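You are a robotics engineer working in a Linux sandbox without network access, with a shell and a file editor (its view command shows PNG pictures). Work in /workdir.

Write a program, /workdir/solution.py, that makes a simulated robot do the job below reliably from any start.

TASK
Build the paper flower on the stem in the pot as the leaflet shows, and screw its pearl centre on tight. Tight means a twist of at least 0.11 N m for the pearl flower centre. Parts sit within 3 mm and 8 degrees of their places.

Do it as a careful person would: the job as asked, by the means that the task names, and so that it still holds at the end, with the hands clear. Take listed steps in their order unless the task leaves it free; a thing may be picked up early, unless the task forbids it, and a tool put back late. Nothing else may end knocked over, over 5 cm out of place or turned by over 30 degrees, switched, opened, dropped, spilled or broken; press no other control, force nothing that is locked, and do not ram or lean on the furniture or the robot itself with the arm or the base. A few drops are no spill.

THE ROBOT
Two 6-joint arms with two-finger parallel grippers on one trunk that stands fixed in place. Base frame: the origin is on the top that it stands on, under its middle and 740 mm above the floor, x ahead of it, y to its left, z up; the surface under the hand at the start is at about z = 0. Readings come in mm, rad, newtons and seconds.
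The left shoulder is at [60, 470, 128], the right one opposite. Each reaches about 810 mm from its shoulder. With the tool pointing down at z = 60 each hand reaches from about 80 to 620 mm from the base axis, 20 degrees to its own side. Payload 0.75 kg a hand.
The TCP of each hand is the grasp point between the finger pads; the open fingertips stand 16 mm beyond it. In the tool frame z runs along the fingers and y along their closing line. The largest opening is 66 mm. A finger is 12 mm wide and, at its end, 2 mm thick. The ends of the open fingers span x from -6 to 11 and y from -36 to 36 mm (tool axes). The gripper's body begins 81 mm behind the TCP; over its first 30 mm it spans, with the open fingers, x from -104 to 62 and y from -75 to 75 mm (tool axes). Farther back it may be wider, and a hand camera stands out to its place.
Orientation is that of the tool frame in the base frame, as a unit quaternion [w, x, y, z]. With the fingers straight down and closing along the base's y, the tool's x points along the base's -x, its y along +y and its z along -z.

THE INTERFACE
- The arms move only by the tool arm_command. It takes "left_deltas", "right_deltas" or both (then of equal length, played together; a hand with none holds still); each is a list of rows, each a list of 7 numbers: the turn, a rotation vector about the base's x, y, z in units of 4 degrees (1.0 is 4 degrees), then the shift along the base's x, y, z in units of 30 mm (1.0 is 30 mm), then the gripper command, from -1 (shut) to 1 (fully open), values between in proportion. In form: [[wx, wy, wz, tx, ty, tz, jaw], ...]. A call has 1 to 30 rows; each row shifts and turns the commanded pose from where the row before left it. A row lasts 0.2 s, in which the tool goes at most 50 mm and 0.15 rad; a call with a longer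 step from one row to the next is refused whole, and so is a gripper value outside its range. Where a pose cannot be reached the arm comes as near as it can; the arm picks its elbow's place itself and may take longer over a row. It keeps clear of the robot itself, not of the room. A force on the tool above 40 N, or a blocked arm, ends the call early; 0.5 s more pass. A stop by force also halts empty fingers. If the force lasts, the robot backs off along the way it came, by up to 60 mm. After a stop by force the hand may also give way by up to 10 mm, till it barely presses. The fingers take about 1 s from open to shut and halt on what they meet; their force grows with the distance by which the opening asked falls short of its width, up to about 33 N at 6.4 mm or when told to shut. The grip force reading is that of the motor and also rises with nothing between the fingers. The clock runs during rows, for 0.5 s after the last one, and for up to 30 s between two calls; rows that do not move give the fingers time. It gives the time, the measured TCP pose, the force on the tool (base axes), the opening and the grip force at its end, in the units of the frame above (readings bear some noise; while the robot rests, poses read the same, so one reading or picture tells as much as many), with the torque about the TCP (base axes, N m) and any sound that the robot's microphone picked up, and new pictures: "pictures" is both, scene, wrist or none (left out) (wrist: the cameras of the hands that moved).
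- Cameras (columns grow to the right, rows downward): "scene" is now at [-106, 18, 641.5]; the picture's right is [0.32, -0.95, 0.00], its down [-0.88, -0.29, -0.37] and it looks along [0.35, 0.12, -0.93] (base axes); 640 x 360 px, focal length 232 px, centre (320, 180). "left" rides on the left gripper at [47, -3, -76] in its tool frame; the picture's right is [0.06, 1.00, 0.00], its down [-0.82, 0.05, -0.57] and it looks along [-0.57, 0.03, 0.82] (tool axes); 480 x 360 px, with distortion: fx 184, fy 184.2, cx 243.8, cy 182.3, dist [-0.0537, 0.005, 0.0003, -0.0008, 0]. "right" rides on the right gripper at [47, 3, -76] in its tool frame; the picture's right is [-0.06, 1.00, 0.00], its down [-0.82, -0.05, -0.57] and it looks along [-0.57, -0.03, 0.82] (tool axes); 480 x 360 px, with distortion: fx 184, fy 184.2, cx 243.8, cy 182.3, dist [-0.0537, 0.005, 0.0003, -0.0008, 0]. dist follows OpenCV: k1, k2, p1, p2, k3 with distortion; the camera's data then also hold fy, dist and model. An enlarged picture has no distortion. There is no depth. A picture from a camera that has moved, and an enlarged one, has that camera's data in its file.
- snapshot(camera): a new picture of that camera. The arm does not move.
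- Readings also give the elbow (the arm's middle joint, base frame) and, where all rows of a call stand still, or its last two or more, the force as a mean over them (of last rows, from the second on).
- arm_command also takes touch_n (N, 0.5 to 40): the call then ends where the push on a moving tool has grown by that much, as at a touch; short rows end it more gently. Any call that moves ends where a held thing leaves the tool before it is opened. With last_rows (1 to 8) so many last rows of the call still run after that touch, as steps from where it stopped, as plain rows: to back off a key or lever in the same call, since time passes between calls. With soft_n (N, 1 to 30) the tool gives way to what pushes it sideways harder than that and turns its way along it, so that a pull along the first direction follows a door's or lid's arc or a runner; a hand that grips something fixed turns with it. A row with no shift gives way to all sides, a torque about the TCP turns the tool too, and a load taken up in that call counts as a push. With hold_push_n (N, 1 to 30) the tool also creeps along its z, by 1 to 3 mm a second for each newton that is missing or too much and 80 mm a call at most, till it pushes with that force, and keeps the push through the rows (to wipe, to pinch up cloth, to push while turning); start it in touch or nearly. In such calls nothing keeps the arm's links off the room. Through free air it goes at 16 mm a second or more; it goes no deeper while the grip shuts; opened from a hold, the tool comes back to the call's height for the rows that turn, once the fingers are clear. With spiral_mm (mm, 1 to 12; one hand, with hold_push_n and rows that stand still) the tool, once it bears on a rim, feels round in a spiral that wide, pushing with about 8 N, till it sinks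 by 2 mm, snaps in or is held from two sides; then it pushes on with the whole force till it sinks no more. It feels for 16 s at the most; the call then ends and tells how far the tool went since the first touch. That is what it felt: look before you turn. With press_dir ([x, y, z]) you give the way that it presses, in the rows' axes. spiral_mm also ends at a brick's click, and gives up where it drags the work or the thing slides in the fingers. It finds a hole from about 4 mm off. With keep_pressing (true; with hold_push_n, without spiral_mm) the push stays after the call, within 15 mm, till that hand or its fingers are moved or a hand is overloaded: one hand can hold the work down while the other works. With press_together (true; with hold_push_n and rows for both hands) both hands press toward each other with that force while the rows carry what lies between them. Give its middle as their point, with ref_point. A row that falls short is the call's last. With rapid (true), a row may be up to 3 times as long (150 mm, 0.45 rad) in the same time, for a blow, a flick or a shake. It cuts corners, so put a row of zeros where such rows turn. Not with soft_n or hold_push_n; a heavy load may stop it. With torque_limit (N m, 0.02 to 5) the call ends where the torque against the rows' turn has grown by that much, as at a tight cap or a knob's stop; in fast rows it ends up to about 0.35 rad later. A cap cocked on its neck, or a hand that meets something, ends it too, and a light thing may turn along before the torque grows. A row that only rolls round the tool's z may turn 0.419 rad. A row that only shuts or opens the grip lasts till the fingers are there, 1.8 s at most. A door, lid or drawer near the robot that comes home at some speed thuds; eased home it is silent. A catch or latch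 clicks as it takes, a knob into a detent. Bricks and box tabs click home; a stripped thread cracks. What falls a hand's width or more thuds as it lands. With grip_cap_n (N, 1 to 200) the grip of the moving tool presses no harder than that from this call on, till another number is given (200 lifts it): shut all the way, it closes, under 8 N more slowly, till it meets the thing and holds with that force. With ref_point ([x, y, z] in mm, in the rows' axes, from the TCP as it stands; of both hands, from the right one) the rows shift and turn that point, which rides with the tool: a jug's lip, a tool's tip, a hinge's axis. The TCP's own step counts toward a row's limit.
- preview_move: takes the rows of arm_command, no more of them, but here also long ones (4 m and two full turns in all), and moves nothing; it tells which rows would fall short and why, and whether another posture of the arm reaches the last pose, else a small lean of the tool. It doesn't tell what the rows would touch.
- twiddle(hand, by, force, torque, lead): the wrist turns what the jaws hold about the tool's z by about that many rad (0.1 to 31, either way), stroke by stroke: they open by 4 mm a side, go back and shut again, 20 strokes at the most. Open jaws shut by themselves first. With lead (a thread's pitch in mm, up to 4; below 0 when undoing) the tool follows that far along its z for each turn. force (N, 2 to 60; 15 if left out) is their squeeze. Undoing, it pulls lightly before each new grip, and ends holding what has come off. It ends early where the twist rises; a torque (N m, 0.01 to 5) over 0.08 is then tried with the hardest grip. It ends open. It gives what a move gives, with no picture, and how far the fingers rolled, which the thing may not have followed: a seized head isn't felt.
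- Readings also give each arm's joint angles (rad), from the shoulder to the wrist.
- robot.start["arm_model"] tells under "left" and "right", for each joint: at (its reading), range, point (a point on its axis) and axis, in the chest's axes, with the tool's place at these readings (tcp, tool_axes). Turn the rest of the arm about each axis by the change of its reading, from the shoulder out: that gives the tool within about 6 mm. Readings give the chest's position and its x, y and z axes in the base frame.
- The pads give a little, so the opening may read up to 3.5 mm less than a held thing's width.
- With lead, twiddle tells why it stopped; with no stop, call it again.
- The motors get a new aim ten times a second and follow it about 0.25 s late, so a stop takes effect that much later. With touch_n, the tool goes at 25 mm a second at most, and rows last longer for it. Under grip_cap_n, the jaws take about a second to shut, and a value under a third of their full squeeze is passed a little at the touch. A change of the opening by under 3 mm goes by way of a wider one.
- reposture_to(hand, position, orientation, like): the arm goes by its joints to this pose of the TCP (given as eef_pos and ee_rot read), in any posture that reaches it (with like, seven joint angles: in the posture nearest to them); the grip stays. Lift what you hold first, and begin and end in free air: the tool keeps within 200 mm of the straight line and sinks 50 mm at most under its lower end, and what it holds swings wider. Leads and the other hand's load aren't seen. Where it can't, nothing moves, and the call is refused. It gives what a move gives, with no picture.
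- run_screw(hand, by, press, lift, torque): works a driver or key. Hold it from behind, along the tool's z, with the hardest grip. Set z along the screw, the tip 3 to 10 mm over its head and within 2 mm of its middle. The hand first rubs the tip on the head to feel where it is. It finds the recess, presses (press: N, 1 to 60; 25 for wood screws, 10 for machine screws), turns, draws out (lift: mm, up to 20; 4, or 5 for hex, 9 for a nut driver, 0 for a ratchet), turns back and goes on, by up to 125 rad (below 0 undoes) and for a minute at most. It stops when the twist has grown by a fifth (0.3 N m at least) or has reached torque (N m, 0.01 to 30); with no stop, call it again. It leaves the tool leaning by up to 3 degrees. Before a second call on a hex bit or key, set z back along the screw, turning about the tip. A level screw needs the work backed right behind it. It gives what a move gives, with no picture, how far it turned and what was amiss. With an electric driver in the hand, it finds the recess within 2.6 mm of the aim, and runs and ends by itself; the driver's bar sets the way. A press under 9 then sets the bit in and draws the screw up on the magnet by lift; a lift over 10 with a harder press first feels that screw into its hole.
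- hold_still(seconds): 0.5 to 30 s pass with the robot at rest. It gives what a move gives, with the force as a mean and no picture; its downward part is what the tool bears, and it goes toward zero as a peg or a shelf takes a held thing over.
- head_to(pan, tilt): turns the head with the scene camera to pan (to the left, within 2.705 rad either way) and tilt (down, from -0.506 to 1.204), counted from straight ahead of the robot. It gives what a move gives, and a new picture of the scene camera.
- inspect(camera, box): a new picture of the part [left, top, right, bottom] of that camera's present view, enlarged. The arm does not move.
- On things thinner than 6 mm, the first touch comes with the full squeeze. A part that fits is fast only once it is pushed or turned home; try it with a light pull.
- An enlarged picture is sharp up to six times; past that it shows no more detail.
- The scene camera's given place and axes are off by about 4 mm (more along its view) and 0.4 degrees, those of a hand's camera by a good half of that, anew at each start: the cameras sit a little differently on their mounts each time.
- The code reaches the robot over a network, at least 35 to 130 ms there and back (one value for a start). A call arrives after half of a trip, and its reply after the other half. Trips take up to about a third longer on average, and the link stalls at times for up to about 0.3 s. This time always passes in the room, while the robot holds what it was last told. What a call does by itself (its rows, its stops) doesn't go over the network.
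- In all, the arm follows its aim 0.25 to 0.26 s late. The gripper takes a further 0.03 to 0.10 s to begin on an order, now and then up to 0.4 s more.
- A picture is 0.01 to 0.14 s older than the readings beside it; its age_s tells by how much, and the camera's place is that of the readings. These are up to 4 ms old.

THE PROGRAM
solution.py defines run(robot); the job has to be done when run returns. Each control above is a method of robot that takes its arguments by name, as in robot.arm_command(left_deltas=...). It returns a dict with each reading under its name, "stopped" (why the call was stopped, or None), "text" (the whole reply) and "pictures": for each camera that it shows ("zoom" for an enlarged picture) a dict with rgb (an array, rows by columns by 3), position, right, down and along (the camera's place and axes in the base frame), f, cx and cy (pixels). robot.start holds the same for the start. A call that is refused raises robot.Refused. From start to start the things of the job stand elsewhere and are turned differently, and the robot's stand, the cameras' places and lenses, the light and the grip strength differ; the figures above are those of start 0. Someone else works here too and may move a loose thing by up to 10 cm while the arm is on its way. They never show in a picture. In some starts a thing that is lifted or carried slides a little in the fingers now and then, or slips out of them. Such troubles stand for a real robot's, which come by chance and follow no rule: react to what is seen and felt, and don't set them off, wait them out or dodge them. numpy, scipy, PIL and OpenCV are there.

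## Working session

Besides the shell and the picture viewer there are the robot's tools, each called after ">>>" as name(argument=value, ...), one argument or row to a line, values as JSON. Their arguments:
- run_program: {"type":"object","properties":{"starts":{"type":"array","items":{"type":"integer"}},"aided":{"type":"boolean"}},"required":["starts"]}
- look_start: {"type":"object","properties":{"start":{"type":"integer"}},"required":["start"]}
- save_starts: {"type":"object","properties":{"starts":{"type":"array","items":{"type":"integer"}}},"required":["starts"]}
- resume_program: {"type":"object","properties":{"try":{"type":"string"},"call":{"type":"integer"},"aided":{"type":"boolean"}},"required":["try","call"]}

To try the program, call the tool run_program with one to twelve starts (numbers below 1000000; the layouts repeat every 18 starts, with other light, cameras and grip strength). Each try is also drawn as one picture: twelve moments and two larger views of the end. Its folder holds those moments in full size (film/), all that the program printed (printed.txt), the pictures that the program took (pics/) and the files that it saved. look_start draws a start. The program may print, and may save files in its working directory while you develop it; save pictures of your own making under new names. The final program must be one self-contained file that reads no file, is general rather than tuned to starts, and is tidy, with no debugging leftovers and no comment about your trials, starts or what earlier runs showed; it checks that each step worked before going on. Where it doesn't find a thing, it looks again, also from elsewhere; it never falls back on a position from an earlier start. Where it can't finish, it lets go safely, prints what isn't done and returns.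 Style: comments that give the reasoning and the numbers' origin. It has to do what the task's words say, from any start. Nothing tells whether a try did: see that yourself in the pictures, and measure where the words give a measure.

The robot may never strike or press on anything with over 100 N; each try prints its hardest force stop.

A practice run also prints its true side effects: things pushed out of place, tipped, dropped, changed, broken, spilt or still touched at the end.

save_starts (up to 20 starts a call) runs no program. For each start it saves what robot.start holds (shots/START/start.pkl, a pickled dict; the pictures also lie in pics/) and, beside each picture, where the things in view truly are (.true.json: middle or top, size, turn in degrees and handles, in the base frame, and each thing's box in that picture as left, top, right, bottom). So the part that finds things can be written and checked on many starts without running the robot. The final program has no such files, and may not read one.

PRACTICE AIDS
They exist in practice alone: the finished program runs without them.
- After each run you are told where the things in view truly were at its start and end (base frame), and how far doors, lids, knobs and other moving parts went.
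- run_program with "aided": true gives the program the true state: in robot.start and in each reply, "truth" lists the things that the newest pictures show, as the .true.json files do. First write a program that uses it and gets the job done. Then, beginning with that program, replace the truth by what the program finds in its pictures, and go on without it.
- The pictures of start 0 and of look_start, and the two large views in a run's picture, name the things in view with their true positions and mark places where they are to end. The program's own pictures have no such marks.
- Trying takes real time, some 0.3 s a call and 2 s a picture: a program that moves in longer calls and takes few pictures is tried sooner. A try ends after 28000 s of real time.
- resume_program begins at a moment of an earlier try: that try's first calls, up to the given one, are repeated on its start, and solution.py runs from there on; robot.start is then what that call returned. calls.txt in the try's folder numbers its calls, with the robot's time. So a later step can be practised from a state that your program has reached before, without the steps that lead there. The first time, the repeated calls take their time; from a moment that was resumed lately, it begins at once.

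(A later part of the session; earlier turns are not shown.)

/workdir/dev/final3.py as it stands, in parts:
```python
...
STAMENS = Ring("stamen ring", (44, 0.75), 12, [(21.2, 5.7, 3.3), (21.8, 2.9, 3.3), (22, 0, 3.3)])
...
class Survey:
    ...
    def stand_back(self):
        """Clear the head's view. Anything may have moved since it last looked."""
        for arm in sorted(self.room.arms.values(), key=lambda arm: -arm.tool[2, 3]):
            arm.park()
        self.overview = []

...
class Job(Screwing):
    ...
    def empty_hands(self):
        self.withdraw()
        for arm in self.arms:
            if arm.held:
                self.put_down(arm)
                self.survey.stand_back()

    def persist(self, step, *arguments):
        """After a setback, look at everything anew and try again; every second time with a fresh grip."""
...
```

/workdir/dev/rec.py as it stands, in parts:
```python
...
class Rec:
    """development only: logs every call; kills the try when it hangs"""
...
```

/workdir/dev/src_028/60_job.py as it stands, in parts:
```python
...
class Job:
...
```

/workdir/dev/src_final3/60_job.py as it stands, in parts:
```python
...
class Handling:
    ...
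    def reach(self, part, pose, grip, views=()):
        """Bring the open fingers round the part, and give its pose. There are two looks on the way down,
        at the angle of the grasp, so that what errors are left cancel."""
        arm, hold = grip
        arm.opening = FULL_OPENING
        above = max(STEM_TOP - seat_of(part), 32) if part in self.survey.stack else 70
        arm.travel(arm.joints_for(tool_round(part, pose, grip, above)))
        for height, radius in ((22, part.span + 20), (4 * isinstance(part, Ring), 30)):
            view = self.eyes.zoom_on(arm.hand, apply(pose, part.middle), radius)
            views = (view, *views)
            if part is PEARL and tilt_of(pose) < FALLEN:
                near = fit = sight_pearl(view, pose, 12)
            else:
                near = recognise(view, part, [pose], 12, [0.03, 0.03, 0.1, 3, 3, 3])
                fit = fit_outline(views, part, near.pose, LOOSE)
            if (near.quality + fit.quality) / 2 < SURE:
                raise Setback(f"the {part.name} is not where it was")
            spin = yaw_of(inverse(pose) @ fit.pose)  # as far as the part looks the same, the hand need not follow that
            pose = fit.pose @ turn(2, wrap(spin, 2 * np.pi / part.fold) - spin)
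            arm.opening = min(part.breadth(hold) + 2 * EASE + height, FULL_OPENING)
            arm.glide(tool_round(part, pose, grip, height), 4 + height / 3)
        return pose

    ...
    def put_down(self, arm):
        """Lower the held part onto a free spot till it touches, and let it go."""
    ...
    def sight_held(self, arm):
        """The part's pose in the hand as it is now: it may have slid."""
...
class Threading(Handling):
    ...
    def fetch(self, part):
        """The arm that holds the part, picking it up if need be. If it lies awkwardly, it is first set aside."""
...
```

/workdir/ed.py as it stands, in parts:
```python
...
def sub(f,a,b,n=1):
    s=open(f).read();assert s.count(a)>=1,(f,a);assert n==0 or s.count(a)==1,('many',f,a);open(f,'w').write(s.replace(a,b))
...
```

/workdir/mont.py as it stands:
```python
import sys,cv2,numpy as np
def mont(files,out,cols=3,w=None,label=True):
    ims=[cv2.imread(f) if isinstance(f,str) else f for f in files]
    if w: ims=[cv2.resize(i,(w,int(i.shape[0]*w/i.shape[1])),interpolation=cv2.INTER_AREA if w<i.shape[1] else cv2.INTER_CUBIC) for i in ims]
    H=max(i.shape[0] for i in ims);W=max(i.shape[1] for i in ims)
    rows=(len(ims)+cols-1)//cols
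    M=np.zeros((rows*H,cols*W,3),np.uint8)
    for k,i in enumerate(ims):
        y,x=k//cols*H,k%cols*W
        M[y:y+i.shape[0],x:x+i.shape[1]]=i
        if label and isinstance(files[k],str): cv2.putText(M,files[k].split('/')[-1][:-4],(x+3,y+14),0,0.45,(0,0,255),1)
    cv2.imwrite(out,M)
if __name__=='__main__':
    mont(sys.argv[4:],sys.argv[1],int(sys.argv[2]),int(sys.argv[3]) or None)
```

```bash
cd /workdir && n=$(grep -n "stamen ring is not in the fingers" runs/049_start59/printed.txt | head -1 | cut -d: -f1); echo $n; ls runs/049_start59; sed -n "$((n>25?n-25:1)),$((n+6))p" runs/049_start59/printed.txt | cut -c1-220; cat dev/rec.py; cat dev/trace.py | head -80
```

```text
2
calls.txt
film
film.png
log.pkl
o001.jpg
o002.jpg
o003.jpg
o004.jpg
o005.jpg
o006.jpg
o007.jpg
o008.jpg
o009.jpg
o010.jpg
o011.jpg
o012.jpg
o013.jpg
o014.jpg
o015.jpg
o016.jpg
o017.jpg
o018.jpg
o019.jpg
o020.jpg
o021.jpg
o022.jpg
o023.jpg
o024.jpg
o025.jpg
o026.jpg
o027.jpg
o028.jpg
o029.jpg
o030.jpg
o031.jpg
o032.jpg
o033.jpg
o034.jpg
o035.jpg
o036.jpg
o037.jpg
o038.jpg
o039.jpg
o040.jpg
o041.jpg
o042.jpg
o043.jpg
o044.jpg
o045.jpg
o046.jpg
o047.jpg
o048.jpg
o049.jpg
o050.jpg
o051.jpg
o052.jpg
o053.jpg
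o054.jpg
o055.jpg
o056.jpg
o057.jpg
o058.jpg
o059.jpg
o060.jpg
o061.jpg
o062.jpg
o063.jpg
o064.jpg
o065.jpg
o066.jpg
o067.jpg
o068.jpg
o069.jpg
o070.jpg
o071.jpg
o072.jpg
o073.jpg
o074.jpg
o075.jpg
o076.jpg
o077.jpg
o078.jpg
o079.jpg
o080.jpg
o081.jpg
o082.jpg
o083.jpg
o084.jpg
o085.jpg
o086.jpg
o087.jpg
o088.jpg
o089.jpg
o090.jpg
o091.jpg
o092.jpg
o093.jpg
o094.jpg
o095.jpg
o096.jpg
o097.jpg
o098.jpg
o099.jpg
o100.jpg
o101.jpg
o102.jpg
o103.jpg
o104.jpg
o105.jpg
o106.jpg
o107.jpg
o108.jpg
o109.jpg
o110.jpg
o111.jpg
o112.jpg
o113.jpg
o114.jpg
o115.jpg
o116.jpg
o117.jpg
o118.jpg
o119.jpg
o120.jpg
o121.jpg
o122.jpg
o123.jpg
o124.jpg
o125.jpg
o126.jpg
o127.jpg
o128.jpg
o129.jpg
o130.jpg
o131.jpg
o132.jpg
o133.jpg
o134.jpg
o135.jpg
o136.jpg
o137.jpg
o138.jpg
o139.jpg
o140.jpg
o141.jpg
o142.jpg
o143.jpg
o144.jpg
o145.jpg
o146.jpg
o147.jpg
o148.jpg
o149.jpg
o150.jpg
o151.jpg
o152.jpg
o153.jpg
o154.jpg
o155.jpg
pics
printed.txt
solution.py
state_0.pkl
state_1.pkl
state_2.pkl
state_3.pkl
state_4.pkl
state_5.pkl
state_6.pkl
state_7.pkl
state_8.pkl
trace.txt
Setback: the purple ring is not where it was.
Setback: the stamen ring is not in the fingers.
Done: all eight parts are on the stem, and the pearl is tight.
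import pickle as _pk, threading as _th, time as _tm, os as _os, sys as _sys, faulthandler as _fh
class Rec:
    """development only: logs every call; kills the try when it hangs"""
    def __init__(s,robot,limit=900):
        s._r=robot; s.start=robot.start; s.Refused=robot.Refused; s.f=open('log.pkl','wb'); s.n=0; s.t0=_tm.time(); s.limit=limit
        s._log('start',{},robot.start)
    def _log(s,name,kw,r):
        _fh.dump_traceback_later(150,exit=True,file=_sys.__stderr__)
        if _tm.time()-s.t0>s.limit: print('WATCHDOG',flush=True); _os._exit(3)
        d={k:v for k,v in r.items() if k!='pictures'}; d['wall']=_tm.time()-s.t0
        d['pictures']={c:{a:b for a,b in p.items() if a!='rgb'} for c,p in r.get('pictures',{}).items()}
        _pk.dump((name,kw,d),s.f); s.f.flush(); s.last=r
    def __getattr__(s,name):
        fn=getattr(s._r,name)
        def w(**kw):
            r=fn(**kw); s.n+=1; s._log(name,kw,r); return r
        return w


# ---- development tracing ----
np.set_printoptions(precision=1,suppress=True,linewidth=200)
_TF=open('trace.txt','w');_R=[None];_N=[0]
def tr(*a):
    r=_R[0];_TF.write(f"[{r.n} {r.last.get('clock',0):.0f}s] "+' '.join(str(x) for x in a)+'\n');_TF.flush()
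def _nm(s): return getattr(s,'name',type(s).__name__)
def _ps(p): return f"{p[:3,3]} ax{p[:2,2]/DEG} tilt {tilt_of(p)/DEG:.1f} yaw {yaw_of(p)/DEG:.1f}"
def _draw(v,shape,pose):
    im=(255*(v.rgb/255)**.8)[...,::-1].astype(np.uint8).copy()
    for l in outline_of(shape,pose,v):
        for p in np.clip(v.project(apply(pose,l.points)),-999,1999): cv2.circle(im,tuple(int(x) for x in np.round(p*16)),16,(0,0,255),-1,cv2.LINE_AA,4)
    _N[0]+=1;f=f'o{_N[0]:03d}';cv2.imwrite(f+'.jpg',im);return f
_fit,_rec,_in=fit_outline,recognise,[0]
def fit_outline(views,shape,*a,**k):
    s=_fit(views,shape,*a,**k)
    if not _in[0]: tr('  fit',len(views),views[0].camera,_nm(shape),f'q{s.quality:.2f}',_ps(s.pose),_draw(views[0],shape,s.pose))
    return s
def recognise(view,shape,*a,**k):
    _in[0]=1;s=_rec(view,shape,*a,**k);_in[0]=0
    if _sys._getframe(2).f_code.co_name=='stroke' and s.quality>.35: return s
    tr('  rec',view.camera,_nm(shape),f'q{s.quality:.2f}',_ps(s.pose),_draw(view,shape,s.pose));return s
def _wrap(cls,name,post=None,pre=None):
    f=getattr(cls,name,None)
    if f is None: return
    def w(self,*a,**k):
        if pre: pre(self,*a,**k)
        r=f(self,*a,**k)
        if post: tr(name,post(self,r,*a,**k))
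        return r
    setattr(cls,name,w)
def _hs(h): return f"{h[:3,3]} lean {np.arctan2(h[0,2],-h[2,2])/DEG:.1f} side {h[1,2]/DEG:.1f} spin {np.arctan2(h[1,0],h[1,1])/DEG:.1f}"
_si=Setback.__init__
def _sinit(s,*a): _si(s,*a);tr('SETBACK',*a)
Setback.__init__=_sinit
_wrap(Arm,'settle',lambda s,r,p,t,*a:f"miss {apply(s.tool,p)-t}")
_wrap(Arm,'glide',lambda s,r,t,*a,**k:f"{s.hand} to {t[:3,3]} miss {(s.tool-t)[:3,3]} F{_R[0].last.get(s.hand+'_force')}")
_wrap(Arm,'set_opening',lambda s,r,o,*a,**k:f"{o} -> {s.width} {_R[0].last[s.hand+'_grip_force']}N")
_wrap(Job,'choose_grip',lambda s,g,p,*a,**k:f"{p.name} {g.arm.hand} {_hs(g.hold)}" if g else None)
_wrap(Job,'pick',None,lambda s,p,si,g:tr("choose_grip pick",p.name,g.arm.hand,_hs(g.hold)) if _sys._getframe(2).f_code.co_name=="set_aside" else 0)
_wrap(Job,'sight_petals',lambda s,r,arm:_hs(arm.hold))
_wrap(Job,'sight_held',lambda s,h,arm,*a,**k:f"q{h.quality:.2f} "+_hs(arm.hold)+f" o{_N[0]:03d}")
_NG=[]
def _ng(s,p,st): _NG.append(np.r_[apply(s.tool,p),-s.strain[1]*STIFFNESS[1]/s.rates(p,s.q)[1,2]])
_wrap(Arm,'nudge',None,_ng)
_wrap(Arm,'feed',lambda s,r,p,t,*a,**k:f"{r} "+' '.join('%.1f,%.1f,%.0f/%.0f'%tuple(x-np.r_[t[:2],STEM_TOP,0]) for x in _NG+[np.r_[apply(s.tool,p),0]]),lambda *a,**k:_NG.clear())
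class _Hub:
    def __init__(s,p,extra=[]): s.p=p;s.extra=extra
    def lines(s,eye): return [rim(s.p.radius,s.p.height-.6,40,0,0),rim(HOLE,s.p.height-.6,10,0,0),rim(HOLE,0,30,0,0)]+s.extra
_sh,_st=sight_hub,sight_tip
def sight_hub(v,p,pose):
    s=_sh(v,p,pose);_draw(v,_Hub(p),s.pose)
    if s.quality<.5: tr('  hub',f'q{s.quality:.2f} o{_N[0]:03d}')
    return s
def sight_tip(v,p,pose,th,foot):
    f=_st(v,p,pose,th,foot)
    if f is not None:
        _N[0]-=1;_draw(v,_Hub(p,[Line(apply(inverse(pose),f+circle(3.8,196.4,12)),0,0,0)]),pose);tr('  tip',f,'moved',f-foot,'hub-tip',pose[:3,3]-f-UP*STEM_TOP)
    return f
def save(job,tag):
    c,s=job.calibration,job.survey;ix=lambda p:p if isinstance(p,str) else PARTS.index(p)
    _pk.dump(dict(start={k:v for k,v in _R[0].start.items()},x=c.x,boards=c.boards,greys=c.greys,tips=c.fingertips,boxes=job.room.boxes,leaflet=job.room.leaflet,things={ix(p):v for p,v in job.room.things.items()},
      stack=len(s.stack),places={ix(p):v for p,v in s.places.items()},pot=s.pot,yaw=s.leaf_yaw,notes=job.offsets,unc=s.uncovered,arms=[(a.q,a.aim,a.opening,a.width) for a in job.arms],read=job.eyes.wide['scene'].read),open(f'state_{tag}.pkl','wb'))
    tr('STATE',tag,'call',_R[0].n)
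def restore(robot,f):
    d=_pk.load(open(f,'rb'));robot.start=d['start'];job=Job(robot);c,s=job.calibration,job.survey;th=PARTS+(POT,)
    c.x,c.boards,c.greys,c.fingertips,job.room.boxes,job.room.leaflet,s.pot,s.leaf_yaw,job.offsets=[d[k] for k in'x boards greys tips boxes leaflet pot yaw notes'.split()]
    job.room.things.update({th[i]:v for i,v in d['things'].items() if not isinstance(i,str) and i>=0});s.places.update({th[i]:v for i,v in d['places'].items()});s.stack+=PARTS[:d['stack']]
    for a,v in zip(job.arms,d['arms']): a.q,a.aim,a.opening,a.width=v;a.aim_weight=20
    job.eyes.wide['scene'].read=d['read'];s.uncovered=d.get('unc') or (s.leaf_yaw,s.sight_gravel());s.note_pot(s.pot);s.handled={p for p in PARTS if p not in job.room.things};return job
_tri=triangulate
class _Ci:
    def __init__(s,r): s.r=r
    def lines(s,eye): return [rim(s.r,0,20,0,0)]
def triangulate(vs,c,r,reach):
    s=_tri(vs,c,r,reach);tr('  tri',r,f'q{s.quality:.2f}',s.pose[:3,3],*[_draw(v,_Ci(r),s.pose) for v in vs]);return s
_sp=sight_pearl
def sight_pearl(v,pose,*a,**k):
    _in[0]=1;s=_sp(v,pose,*a,**k);_in[0]=0;tr('  pearl',f'q{s.quality:.2f}',_ps(s.pose),'moved',(s.pose-pose)[:3,3],_draw(v,PEARL,s.pose));return s
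```

```bash
cd /workdir && T=runs/049_start59/trace.txt; n=$(grep -n "not in the fingers" $T | head -1 | cut -d: -f1); sed -n "$((n-16)),$((n+1))p" $T | cut -c1-260; echo ...; sed -n "$((n+1)),$((n+40))p" $T | grep -i "stamen\|set_open\|feed\|settle" | cut -c1-260; echo; echo "widths on closing over the stamen ring:"; for T in runs/0{49,57,59,67}_start*/trace.txt; do awk '/choose_grip stamen/{f=1; l=$0; sub(/.*lean/,"",l); sub(/side.*/,"",l)} f&&/set_opening 0 /{printf "%s(%s) ", $6, l; f=0}' $T; done; echo; sed -n 150,225p src/40_shapes.py
```

```text
[385 0s] misturn white ring 1.0
[385 0s] STATE 6 call 385
[386 0s]   rec scene stamen ring q0.99 [146.1 186.1   4.2] ax[1.2 1.4] tilt 1.9 yaw 19.4 o108
[386 0s] choose_grip stamen ring left [ 1.2  0.  18.7] lean 26.0 side 0.0 spin 150.0
[388 0s]   rec left stamen ring q0.93 [148.6 187.2   0.2] ax[0.7 1.7] tilt 1.8 yaw 29.4 o109
[388 0s]   fit 2 left stamen ring q0.88 [148.6 187.3  -1.5] ax[1.  1.1] tilt 1.4 yaw 46.9 o110
[390 554s] glide left to [142.5 180.8  37. ] miss [-1.2 -0.   0.1] F[0.6, 3.9, -2.7]
[391 0s]   rec left stamen ring q0.87 [148.5 187.4   0. ] ax[ 1.9 -0.5] tilt 1.9 yaw 19.7 o111
[391 0s]   fit 3 left stamen ring q0.92 [148.6 187.2  -0.4] ax[1.1 0.5] tilt 1.2 yaw 21.7 o112
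[393 557s] glide left to [143.2 180.1  20. ] miss [ 1.  -0.8 -1. ] F[-1.0, -6.0, 0.8]
[394 559s] set_opening 28.0 -> 32.2 16.4N
[399 564s] feed False 1.3,-1.7,-192/0 1.3,-1.6,-192/5 0.8,0.2,-192/4 0.4,0.6,-192/3 0.0,0.7,-192/3 -0.0,0.5,-193/0
[399 564s] settle miss [-0.   0.5  2.5]
[402 567s] feed False -0.0,0.5,-193/5 -0.0,0.5,-193/5 -0.0,0.5,-193/5 0.1,0.3,-193/0
[402 567s] settle miss [0.1 0.3 2.3]
[403 568s] set_opening 0 -> 32.2 26.3N
[403 568s] SETBACK the stamen ring is not in the fingers
[405 570s] set_opening 36.0 -> 36.3 0.2N
...
[405 570s] set_opening 36.0 -> 36.3 0.2N
[413 0s]   rec scene stamen ring q0.98 [146.3 189.    1.5] ax[0.9 1.1] tilt 1.4 yaw 1.8 o116
[415 0s]   rec scene stamen ring q0.98 [146.7 189.3   0.7] ax[0.8 1. ] tilt 1.3 yaw 17.6 o118
[415 0s] choose_grip stamen ring left [ 1.2  0.  18.7] lean 26.0 side 0.0 spin -30.0
[417 0s]   rec left stamen ring q0.94 [147.3 189.4  -0.3] ax[0.2 1.1] tilt 1.1 yaw 20.7 o119
[417 0s]   fit 2 left stamen ring q0.97 [147.2 189.4  -1. ] ax[0.6 1.1] tilt 1.3 yaw 30.6 o120
[420 0s]   rec left stamen ring q0.90 [147.5 189.2   0.2] ax[-0.5  1.3] tilt 1.4 yaw 31.2 o121
[420 0s]   fit 3 left stamen ring q0.94 [147.4 189.2   0.1] ax[-0.2  1. ] tilt 1.0 yaw 35.4 o122
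[423 593s] set_opening 28.0 -> 27.9 0.0N
[428 599s] feed False -0.2,-0.6,-191/0 0.4,-0.7,-192/3 0.9,-1.6,-192/1 0.5,-1.4,-192/6 0.9,-1.0,-192/5 1.0,-0.5,-192/0
[430 601s] settle miss [-0.1  0.7  3.5]
[435 606s] feed False -0.1,0.7,-191/0 0.2,-1.0,-191/6 0.0,-1.0,-192/3 -0.4,-0.3,-192/2 -0.4,-0.2,-192/7 -0.6,-0.1,-192/0
[435 606s] settle miss [-0.6 -0.1  2.6]
[436 607s] set_opening 0 -> 22.9 26.8N
[445 0s] settle miss [  0.4  -0.7 208.3]
[450 631s] settle miss [  0.2   0.1 210.1]
[457 639s] feed True 0.2,0.1,12/0 -0.1,-0.5,8/0 -0.1,-0.5,6/0 -0.5,-0.0,5/1 0.1,0.8,0/0 -0.1,0.1,-4/0 0.4,-0.7,-5/2 -0.7,0.0,-9/0
[460 642s] set_opening 36.0 -> 36.0 0.1N
[466 0s]   rec scene stamen ring q0.76 [255.4  -2.1 176.2] ax[-0. -0.] tilt 0.0 yaw 21.2 o128

widths on closing over the stamen ring:
22.4( 26.0 ) 22.3( 26.0 ) 22.4( 26.0 ) 22.7( 26.0 ) 22.9( 26.0 ) 22.3( 26.0 ) 22.2( 26.0 ) 22.3( 26.0 ) 22.9( 26.0 ) 32.2( 26.0 ) 22.9( 26.0 ) 22.8( 26.0 ) 22.4( 32.0 ) 22.3( 26.0 ) 22.8( 26.0 ) 23.0( 32.0 ) 22.8( 26.0 ) 22.8( 26.0 ) 22.9( 26.0 ) 22.6( 26.0 ) 22.6( 26.0 ) 22.8( 26.0 ) 
    """A shape against a background that may have any colour, also its own."""

    def __init__(self, shape):
        self.shape, self.middle = shape, shape.middle

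    def lines(self, eye):
        return [line._replace(colour=ANY) for line in self.shape.lines(eye)]


class Covered:
    """A ring whose hub is hidden by what sits on it."""

    def __init__(self, ring):
        self.ring, self.middle, self.cell = ring, ring.middle, ring.cell

    def lines(self, eye):
        return self.ring.lines(eye)[-1:]


class Fingers:
    """The ends of the two black fingers in tool axes, as their own hand's camera sees them."""

    middle = FINGERTIPS
    CORNERS = np.array([[11, 7.6, 3.4], [8.8, 1.6, 15.4], [8.8, 0, 15.4], [-1.3, 0, 15.4], [-3, 0.4, 3.4]])

    def __init__(self, width):
        self.width = width

    def lines(self, eye):
        along = np.r_[np.linspace(0.1, 0.9, 8), 1.5, np.linspace(2.1, 2.9, 10), np.linspace(3.1, 3.5, 4)]
        return [Line(*((np.array([np.interp(along - lead * side, range(5), values) for values in self.CORNERS.T]).T
                        + [0, self.width / 2, 0]) * [1, side, 1] for lead in (0, 0.01)), None, 0.1) for side in (1, -1)]


class Thread:
    """The brass end of the stem, down to whatever is stacked round it. The origin is at the foot of the pot."""

    middle, cell, span = UP * (STEM_TOP - 6), 0.5, 14.0

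    def __init__(self, stack_top=SOIL_TOP):
        bottom = max(stack_top, STEM_TOP - THREAD_LENGTH)
        self.corners = lathe([(3.8, bottom), (3.8, STEM_TOP - 1.8), (STEM_FLAT, STEM_TOP)])

    def lines(self, eye):
        return [silhouette(self.corners, eye, 60, BRASS, 0.15)]


class Pot:
    """Known by its gravel and its stem."""

    name, colour, span, cell, middle = "pot", GRAVEL, SOIL_RADIUS, 1.8, UP * SOIL_TOP

    def lines(self, eye):
        shaft = lathe([(STEM_RADIUS, SOIL_TOP + 60), (STEM_RADIUS, STEM_TOP - THREAD_LENGTH)])
        return [rim(SOIL_RADIUS, SOIL_TOP, 90, GRAVEL, 0.8), silhouette(shaft, eye, 40, GREEN, 0.4),
                silhouette(Thread().corners, eye, 20, BRASS, 0.4)]


POT = Pot()
LEAVES = Ring("leaf pair", (114, 0.6), 2, [(21.9, 9.5, 1.1), (35.5, 16.8, 2.4), (47.7, 21.4, 6.2),
                                           (61.4, 20.8, 11.7), (74.7, 11.8, 17.2), (83.5, 0, 22.3)])
SLEEVE = Sleeve("sleeve", GREEN, 16.0)
CALYX = Ring("calyx", (170, 0.65), 5, [(19, 7.5, 1.1), (25, 10, 1.2), (31.5, 11.8, 1.9),
                                       (38.1, 10.5, 3.4), (43.6, 6.5, 4.9), (49.2, 0, 6.8)])
PURPLE = Ring("purple ring", (-97, 0.4), 6, [(46, 25.5, 11.4), (51.2, 25.1, 15.1), (59.4, 21.9, 19.7),
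                                             (67.3, 15, 24.3), (71.6, 6.7, 26.8), (72.7, 0, 28.2)])
PINK = Ring("pink ring", (-5, 0.45), 6, [(37.5, 20.5, 8.1), (43.4, 19.6, 11.5), (48.2, 17.2, 14.3),
                                         (51.8, 13.8, 16.6), (55.4, 8.8, 18.9), (57.9, 0, 20.8)])
WHITE = Ring("white ring", CREAM, 5, [(26.2, 17.8, 3), (31.5, 17, 5.8), (35.2, 15.1, 8),
                                      (38, 12.3, 9.8), (40.7, 7.5, 11.8), (42.2, 0, 12.8)])
STAMENS = Ring("stamen ring", (44, 0.75), 12, [(21.2, 5.7, 3.3), (21.8, 2.9, 3.3), (22, 0, 3.3)])
PEARL = Pearl("pearl", CREAM, 14.0)
PARTS = (LEAVES, SLEEVE, CALYX, PURPLE, PINK, WHITE, STAMENS, PEARL)  # the leaflet's steps 2 to 9


def upright(part, pose):
```

```bash
cd /workdir && P=runs/068_start87/pics; ls runs/068_start87/film; L=$(ls $P/*.png | awk -F'[/_]' '{n=$(NF-1)+0; if(n>=330 && n<=440) print}'); echo $L | wc -w; ./py mont.py m_87.png 8 200 $L; cat src/45_held.py
```

```text
00_0s.png
01_38s.png
02_82s.png
03_142s.png
04_204s.png
05_285s.png
06_404s.png
07_553s.png
08_723s.png
09_897s.png
10_1054s.png
11_1173s.png
18


# ------------------------------------------------------------------------------------------------
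# A held part, seen down its hole by the hand's own camera
# ------------------------------------------------------------------------------------------------

def window(view, *outlines, margin=0):
    """1 for the pixels inside all of these convex outlines, and margin pixels beyond."""
    mask = np.ones(view.rgb.shape[:2], np.uint8)
    for points in outlines:
        hull = cv2.convexHull(np.round(view.project(points) * 16).astype(np.int32))
        mask &= cv2.fillConvexPoly(np.zeros_like(mask), hull, 1, shift=4)
    return (cv2.dilate if margin > 0 else cv2.erode)(mask, disc(abs(margin))).astype(np.float32)


def slide(view, field, stencil, centre, reach):
    """Slide a stencil, drawn for a thing at centre, up to reach (mm) across the view: best score and centre."""
    scale = view.scale(centre)
    slack = int(reach * scale)
    padded = cv2.copyMakeBorder(field, *[slack] * 4, cv2.BORDER_CONSTANT)
    _, score, _, best = cv2.minMaxLoc(cv2.matchTemplate(padded, stencil, cv2.TM_CCORR))
    return score, centre + view.pose[:3, :2] @ (np.array(best) - slack) / scale


def edge_field(view):
    """Anything may lie behind a held part, so an edge may have either sign. Squaring the gradient,
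    as a complex number, keeps its line and drops its sign. Its size levels off at 1."""
    down, right = np.gradient(blur(np.log(view.rgb + 25), 2.0), axis=(0, 1))
    squared = ((right + 1j * down) ** 2).sum(-1)
    squared /= abs(squared) + 0.012 ** 2
    return np.dstack([squared.real, squared.imag]).astype(np.float32)


def slide_lines(view, field, pose, lines, reach):
    """Find these lines near their pose: the share of them that shows, and the pose's origin there."""
    pixels, ahead = (view.project(apply(pose, np.concatenate(points))) for points in list(zip(*lines))[:2])
    normals, shown = (outward(pixels, ahead) @ [1, 1j]) ** 2, view.inside(pixels)
    stencil = np.zeros_like(field)
    np.add.at(stencil, tuple(np.round(pixels[shown]).astype(int).T[::-1]), np.c_[normals.real, normals.imag][shown])
    return slide(view, field, stencil / len(pixels), pose[:3, 3], reach)


def slide_in_depth(view, field, pose, lines, depths, reach):
    """The same, trying them so much farther from the eye: their size tells how far off they are."""
    ray = unit(pose[:3, 3] - view.eye)
    return max((slide_lines(view, field, shift(*ray * depth) @ pose, lines, reach) for depth in depths),
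               key=lambda fit: fit[0])


def circles(*radii):
    return [rim(radius, 0, int(30 * radius), ANY, 0) for radius in radii]


def sight_hub(view, part, pose):
    """The upper face tells by its size how far off the part is; the hole's lower edge tells its axis."""
    height = part.height - 0.6  # its edges are chamfered
    field, face = edge_field(view), pose @ shift(z=height)
    for depths, reach in ((np.arange(-4, 10, 1.0), 8), (np.arange(-0.6, 0.7, 0.3), 0.5)):
        upper, face[:3, 3] = slide_in_depth(view, field, face, circles(part.radius, HOLE), depths, reach)
    margin = -0.2 if part is SLEEVE else 0.3  # the sleeve's far end is faint, and the near edge would outshine it
    hole = window(view, apply(face, circle(HOLE + margin, 0, 48)))
    lower, bottom = slide_lines(view, field * hole[..., None], face @ shift(z=-height), circles(HOLE), 1 + height / 6)
    lower /= max(sample(hole, view.project(bottom + circle(HOLE, 0, 48) @ face[:3, :3].T)).mean(), 0.35)  # may show
    tipping = motion([*np.cross(face[:3, 2], unit(face[:3, 3] - bottom)) @ face[:3, :3], 0, 0, 0])
    return Sighting(face @ tipping @ shift(z=-height), min(upper, lower), view)


def sight_tip(view, part, pose, thread, foot):
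    """Where the stem's foot is, by the brass that shows through the hole. None if too little does."""
    hole = window(view, *(apply(pose, circle(HOLE, z, 48)) for z in (0, part.height)), margin=-2)
    # The flat top counts little: it mirrors the colour of the part above it.
    stencil = window(view, foot + thread.corners) - 0.8 * window(view, foot + circle(3, STEM_TOP, 48))
    score, tip = slide(view, (view.layer(SHADED_BRASS) - 0.45) * hole, stencil, foot + UP * STEM_TOP, 9)
    return tip - UP * STEM_TOP if score > view.scale(tip) ** 2 else None  # two square millimetres of brass


def sight_pearl(view, pose, reach):
    """The pearl from close by. Its dome tells where it is; its band, how it leans and is turned."""
    dome = outline_of(PEARL, pose, view)[-1:]
    _, origin = slide_in_depth(view, edge_field(view), pose, dome, np.arange(-7.5, 8, 1.5), reach)
    pose = shift(*origin - pose[:3, 3]) @ pose
    fits = [fit_outline([view], Uncoloured(PEARL), pose @ turn(2, yaw), [0.05, 0.05, 0.1, 1, 1, 1.5], (1.2, 0.6, 0.3))
            for yaw in np.array([0, -10, 10]) * DEG]
    return max(fits, key=lambda fit: fit.quality)


def triangulate(views, centre, radius, reach):
    """The centre of a level circle that shows within reach of this one in all views."""
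    shares, across = [], []
    for view in views:
        depths = np.linspace(-reach, reach, 7)
        share, point = slide_in_depth(view, edge_field(view), shift(*centre), circles(radius), depths, reach)
        ray = unit(point - view.eye)
        shares.append(share)
        across.append(np.eye(3) - np.outer(ray, ray))
    centre = np.linalg.solve(sum(across), sum(flatten @ view.eye for flatten, view in zip(across, views)))
    stray = max(norm(flatten @ (centre - view.eye)) for flatten, view in zip(across, views))
    return Sighting(shift(*centre), np.median(shares) * (stray < 1), views[0])
```

View /workdir/m_87.png

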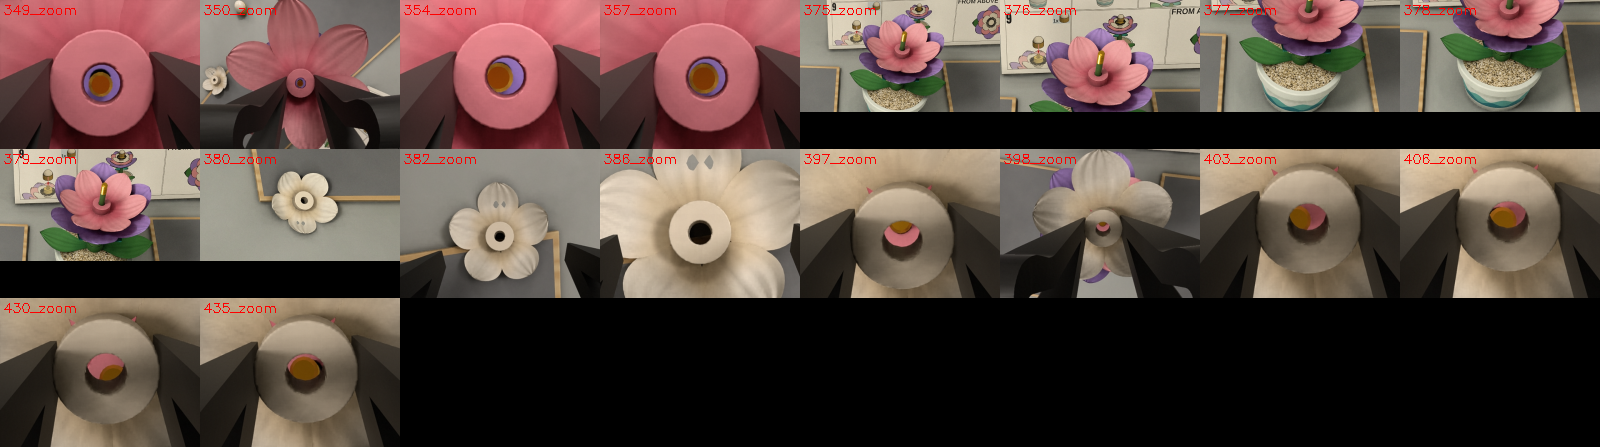

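```bash
cd /workdir && P=runs/068_start87/pics; L=$(ls $P/*.png | awk -F'[/_]' '{n=$(NF-1)+0; if(n>=436 && n<=540) print}'); echo $L | wc -w; ./py mont.py m_87.png 8 200 $L; for T in runs/0{49,57,59,67}_start*/trace.txt; do grep -c "feed False .*,1[0-9]/" $T; done | tr '\n' ' '; echo; grep -h "feed False [-0-9.]*,[-0-9.]*,[0-9]*/" runs/0{49,57,59,67}_start*/trace.txt | grep -v ",-[3-9]/0$" | cut -c1-420 | head -12
```

```text
31
0 1 1 0 0 0 1 0 0 0 0 0 0 1 0 0 0 1 0 0 
[472 605s] feed False 0.1,-0.0,7/0 -0.8,-0.3,7/3 0.1,0.9,5/3 -0.6,0.6,2/1 -0.2,0.4,2/4 -0.1,0.5,1/5 -0.2,0.3,0/6 -0.2,0.3,0/6 -0.2,0.3,0/0
[187 269s] feed False 0.5,0.1,16/0 0.4,-0.4,16/3 0.4,-0.4,16/5 0.0,-0.4,15/7 0.0,-0.3,14/6 -0.3,0.5,12/7 -0.3,0.8,11/8 -0.1,-1.7,10/6 -0.5,-1.2,8/6 0.6,1.8,7/8 0.6,1.8,6/7 0.3,-0.7,5/0
[469 640s] feed False 0.0,-0.2,9/0 -0.3,1.0,5/0 -0.0,-0.2,2/0 0.8,0.0,0/0 -0.7,-0.1,-2/0 -0.7,-0.1,-2/3 -0.6,0.2,-3/3 -0.6,0.2,-3/6 -0.2,0.3,-3/6 -0.1,-0.1,-2/5 -0.1,-0.1,-2/7 -0.1,-0.1,-2/0
[488 657s] feed False 0.3,0.4,7/0 0.2,-0.2,3/0 0.3,0.7,1/1 0.5,0.3,-3/0 0.5,0.3,-3/1 0.0,0.4,-3/2 0.1,0.7,-2/4 0.0,0.6,-2/5 0.0,0.3,-3/6 -0.2,0.2,-2/4 -0.0,-0.1,-3/6 -0.0,-0.1,-3/6 0.0,0.2,-2/0
```

View /workdir/m_87.png

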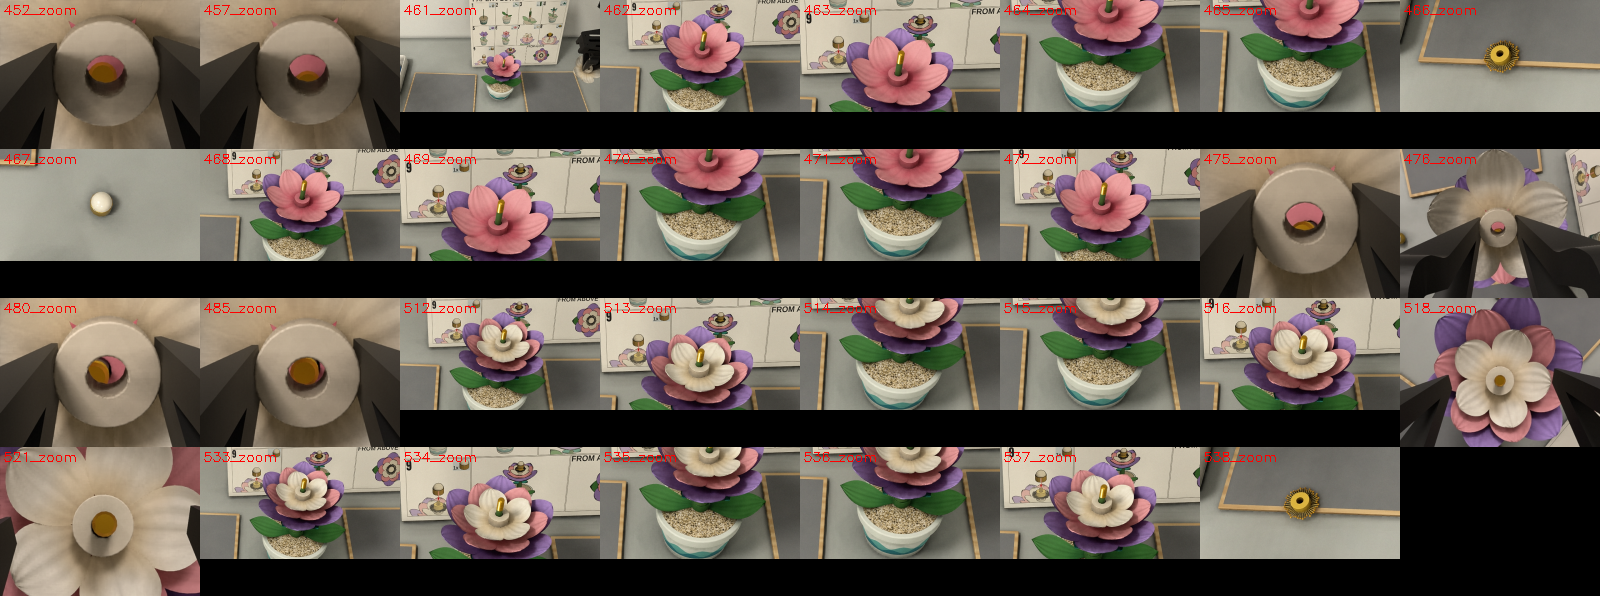

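```bash
cd /workdir && for T in runs/0{49,57,59,67}_start*/trace.txt; do awk '/choose_grip stamen/{f=1} f&&/glide/{g=$0; sub(/.*miss/,"",g); sub(/F.*/,"",g)} f&&/set_opening 28/{w=$6" "$7} f&&/settle/{s=$0; sub(/.*miss/,"",s)} f&&/set_opening 0 /{print "arrive" g, "narrow", w, "end" s, "shut", $6; f=0}' $T; done; sed -n 60,112p src/40_shapes.py; cat dev/al.py | head -30; cat dev/full.py
```

```text
arrive [ 0.2 -0.8  0.8]  narrow 27.4 0.0N end [ 0.5 -0.3  4.4] shut 22.4
arrive [-0.1  0.2  0.5]  narrow 28.1 0.1N end [ 0.  -0.   3.6] shut 22.3
arrive [-0.5  0.3  0.6]  narrow 27.5 0.1N end [-0.3 -0.5  3.8] shut 22.4
arrive [-1.  -2.   0.8]  narrow 27.5 0.0N end [0.8 0.1 3.5] shut 22.7
arrive [-1.5 -0.  -0.3]  narrow 27.9 0.0N end [0.3 0.4 2.6] shut 22.9
arrive [1.  0.8 0.4]  narrow 28.1 0.5N end [-0.2 -0.2  4.9] shut 22.3
arrive [ 1.   0.3 -1.1]  narrow 28.5 0.1N end [-0.2 -0.4  3.5] shut 22.2
arrive [0.6 0.9 0.5]  narrow 28.1 0.1N end [-0.2 -0.3  3.6] shut 22.3
arrive [-0.6 -1.5  0.6]  narrow 28.1 0.0N end [0.2 0.2 3.8] shut 22.9
arrive [ 1.  -0.8 -1. ]  narrow 32.2 16.4N end [0.1 0.3 2.3] shut 32.2
arrive [-0.1 -0.4 -0.7]  narrow 27.9 0.0N end [-0.6 -0.1  2.6] shut 22.9
arrive [ 0.6 -1.   2.8]  narrow 28.0 0.1N end [ 0.2 -0.2  3.9] shut 22.8
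arrive [-1.3 -2.2 -0.5]  narrow 27.7 0.0N end [0.4 0.2 3. ] shut 22.4
arrive [-0.2 -0.3  0.2]  narrow 28.1 0.0N end [-0.4  0.3  3.7] shut 22.3
arrive [0.3 0.5 2. ]  narrow 28.1 0.0N end [0.2 0.2 2.1] shut 22.8
arrive [ 0.8 -0.7 -0.8]  narrow 27.8 0.0N end [ 0.1 -0.   2.1] shut 23.0
arrive [-1.  -0.8  1.2]  narrow 28.0 0.0N end [0.2 0.7 4.6] shut 22.8
arrive [ 0.5 -1.   0.4]  narrow 28.0 0.0N end [-0.6  0.2  1.7] shut 22.8
arrive [ 0.6 -0.7  1.6]  narrow 27.9 0.0N end [ 0.4 -0.2  2.9] shut 22.9
arrive [1.3 0.6 0.3]  narrow 27.7 0.1N end [-0.2 -0.1  3. ] shut 22.6
arrive [ 0.  -1.1  2.3]  narrow 28.1 0.2N end [-0.1  0.   5.8] shut 22.6
arrive [-0.7 -1.1  1.6]  narrow 27.6 0.1N end [-0.4 -0.4  3.6] shut 22.8
    cell = 1.2  # grain of the coarse search (mm)

    def __init__(self, name, colour, span):
        self.name, self.colour, self.span = name, colour, span

    @property
    def middle(self):
        return UP * self.height / 2

    def breadth(self, hold):
        """Its width between the fingers."""
        return 2 * self.radius

    def balls_at(self, pose):
        """Its bulk, for keeping clear of things."""
        centres = apply(pose, self.balls[:, :3])
        return np.concatenate([centres, np.zeros_like(centres[..., :1]) + self.balls[:, 3:]], -1)

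    def lying(self, attitude):
        """Its pose, so turned, on a level surface through the origin."""
        lowest = apply(attitude, lathe([(self.radius, 0), (self.radius, self.height)]) - self.middle)[:, 2].min()
        return shift(z=-lowest) @ attitude @ shift(*-self.middle)

    def end_face(self, eye):
        """Hole and edge of the end that shows."""
        z, sense = (self.height, 1) if eye[2] > self.height / 2 else (0, -1)
        if abs(unit(eye - UP * z)[2]) < 0.3:
            return []
        return [rim(HOLE, z, 32, None, 0.1, -sense), rim(self.radius, z, 48, None, 0.1, sense)]


class Ring(Part):
    """A hub with leaves or petals. edge: points (outward, sideways, up) along one side of a petal, to its tip."""

    def __init__(self, name, colour, fold, edge):
        super().__init__(name, colour, edge[-1][0])
        self.fold, self.cell = fold, 1.0 + self.span / 80
        spline, shares = CubicSpline(np.linspace(0, 1, len(edge)), edge), np.linspace(0.05, 0.92, 48 // fold)
        spokes = turn(2, np.arange(fold) * 2 * np.pi / fold)
        self.petals = [apply(spokes, np.r_[spline(shares - lead), spline(shares + lead) * [1, -1, 1]]).reshape(-1, 3)
                       for lead in (0, 0.01)]
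        outward, width, up = max(edge, key=lambda point: point[1])
        blades = apply(spokes, [[outward, 0, up / 2], [self.span - 0.8 * width, 0, up / 2]]).reshape(-1, 3)
        self.balls = np.r_[[[0, 0, 4, 14]], np.c_[blades, np.full(2 * fold, width)]]

    def breadth(self, hold):
        return 2 * (self.span if hold[2, 2] > 0.5 else self.radius)  # upside down, its petals cover the hub

    def lines(self, eye):
        points, ahead = self.petals if eye[2] > 0 else self.petals[::-1]
        return self.end_face(eye) + [Line(points, ahead, self.colour, 1.0)]  # petals differ by a millimetre or two

    def attitudes(self):
_ld=Job.let_down;_done=set()
def _ld2(s,arm,yaw):
    if arm.held in TURNS and arm.held not in _done: _done.add(arm.held);yaw+=9*DEG*(-1)**len(_done)
    _ld(s,arm,yaw)
Job.let_down=_ld2
def run(robot):
    robot=_R[0]=Rec(robot,3600);_run(robot)
def run(robot):
    robot=_R[0]=Rec(robot,3600);_run(robot)
```

```bash
cd /workdir && cat > e_.py <<'E'
from ed import *
sub('src/60_job.py','''        for height, radius in ((22, part.span + 20), (4 * isinstance(part, Ring), 30)):
''','''        # Over a ring the fingertips stop 4 mm short. The stamens stand 3.5 mm higher than petals do.
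        short = 4 * isinstance(part, Ring) + 3.5 * (part is STAMENS)
        for height, radius in ((22, part.span + 20), (short, 30)):
''')
E
./py e_.py; cat > dev/stam.py <<'E'
def run(robot):
    robot=_R[0]=Rec(robot,1200);job=Job(robot)
    job.persist(job.survey.calibrate);job.persist(job.survey.take_stock)
    for k in range(7):
        try:
            arm=job.fetch(STAMENS);job.sight_held(arm);job.put_down(arm);job.survey.stand_back()
        except job.troubles as t:
            print('Setback',k,t);job.empty_hands()
E
git diff --stat 2>/dev/null; diff dev/src_final3/60_job.py src/60_job.py; ./b.sh stam
```

```text
85c85,87
<         for height, radius in ((22, part.span + 20), (4 * isinstance(part, Ring), 30)):
---
>         # Over a ring the fingertips stop 4 mm short. The stamens stand 3.5 mm higher than petals do.
>         short = 4 * isinstance(part, Ring) + 3.5 * (part is STAMENS)
>         for height, radius in ((22, part.span + 20), (short, 30)):
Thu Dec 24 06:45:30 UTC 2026
```

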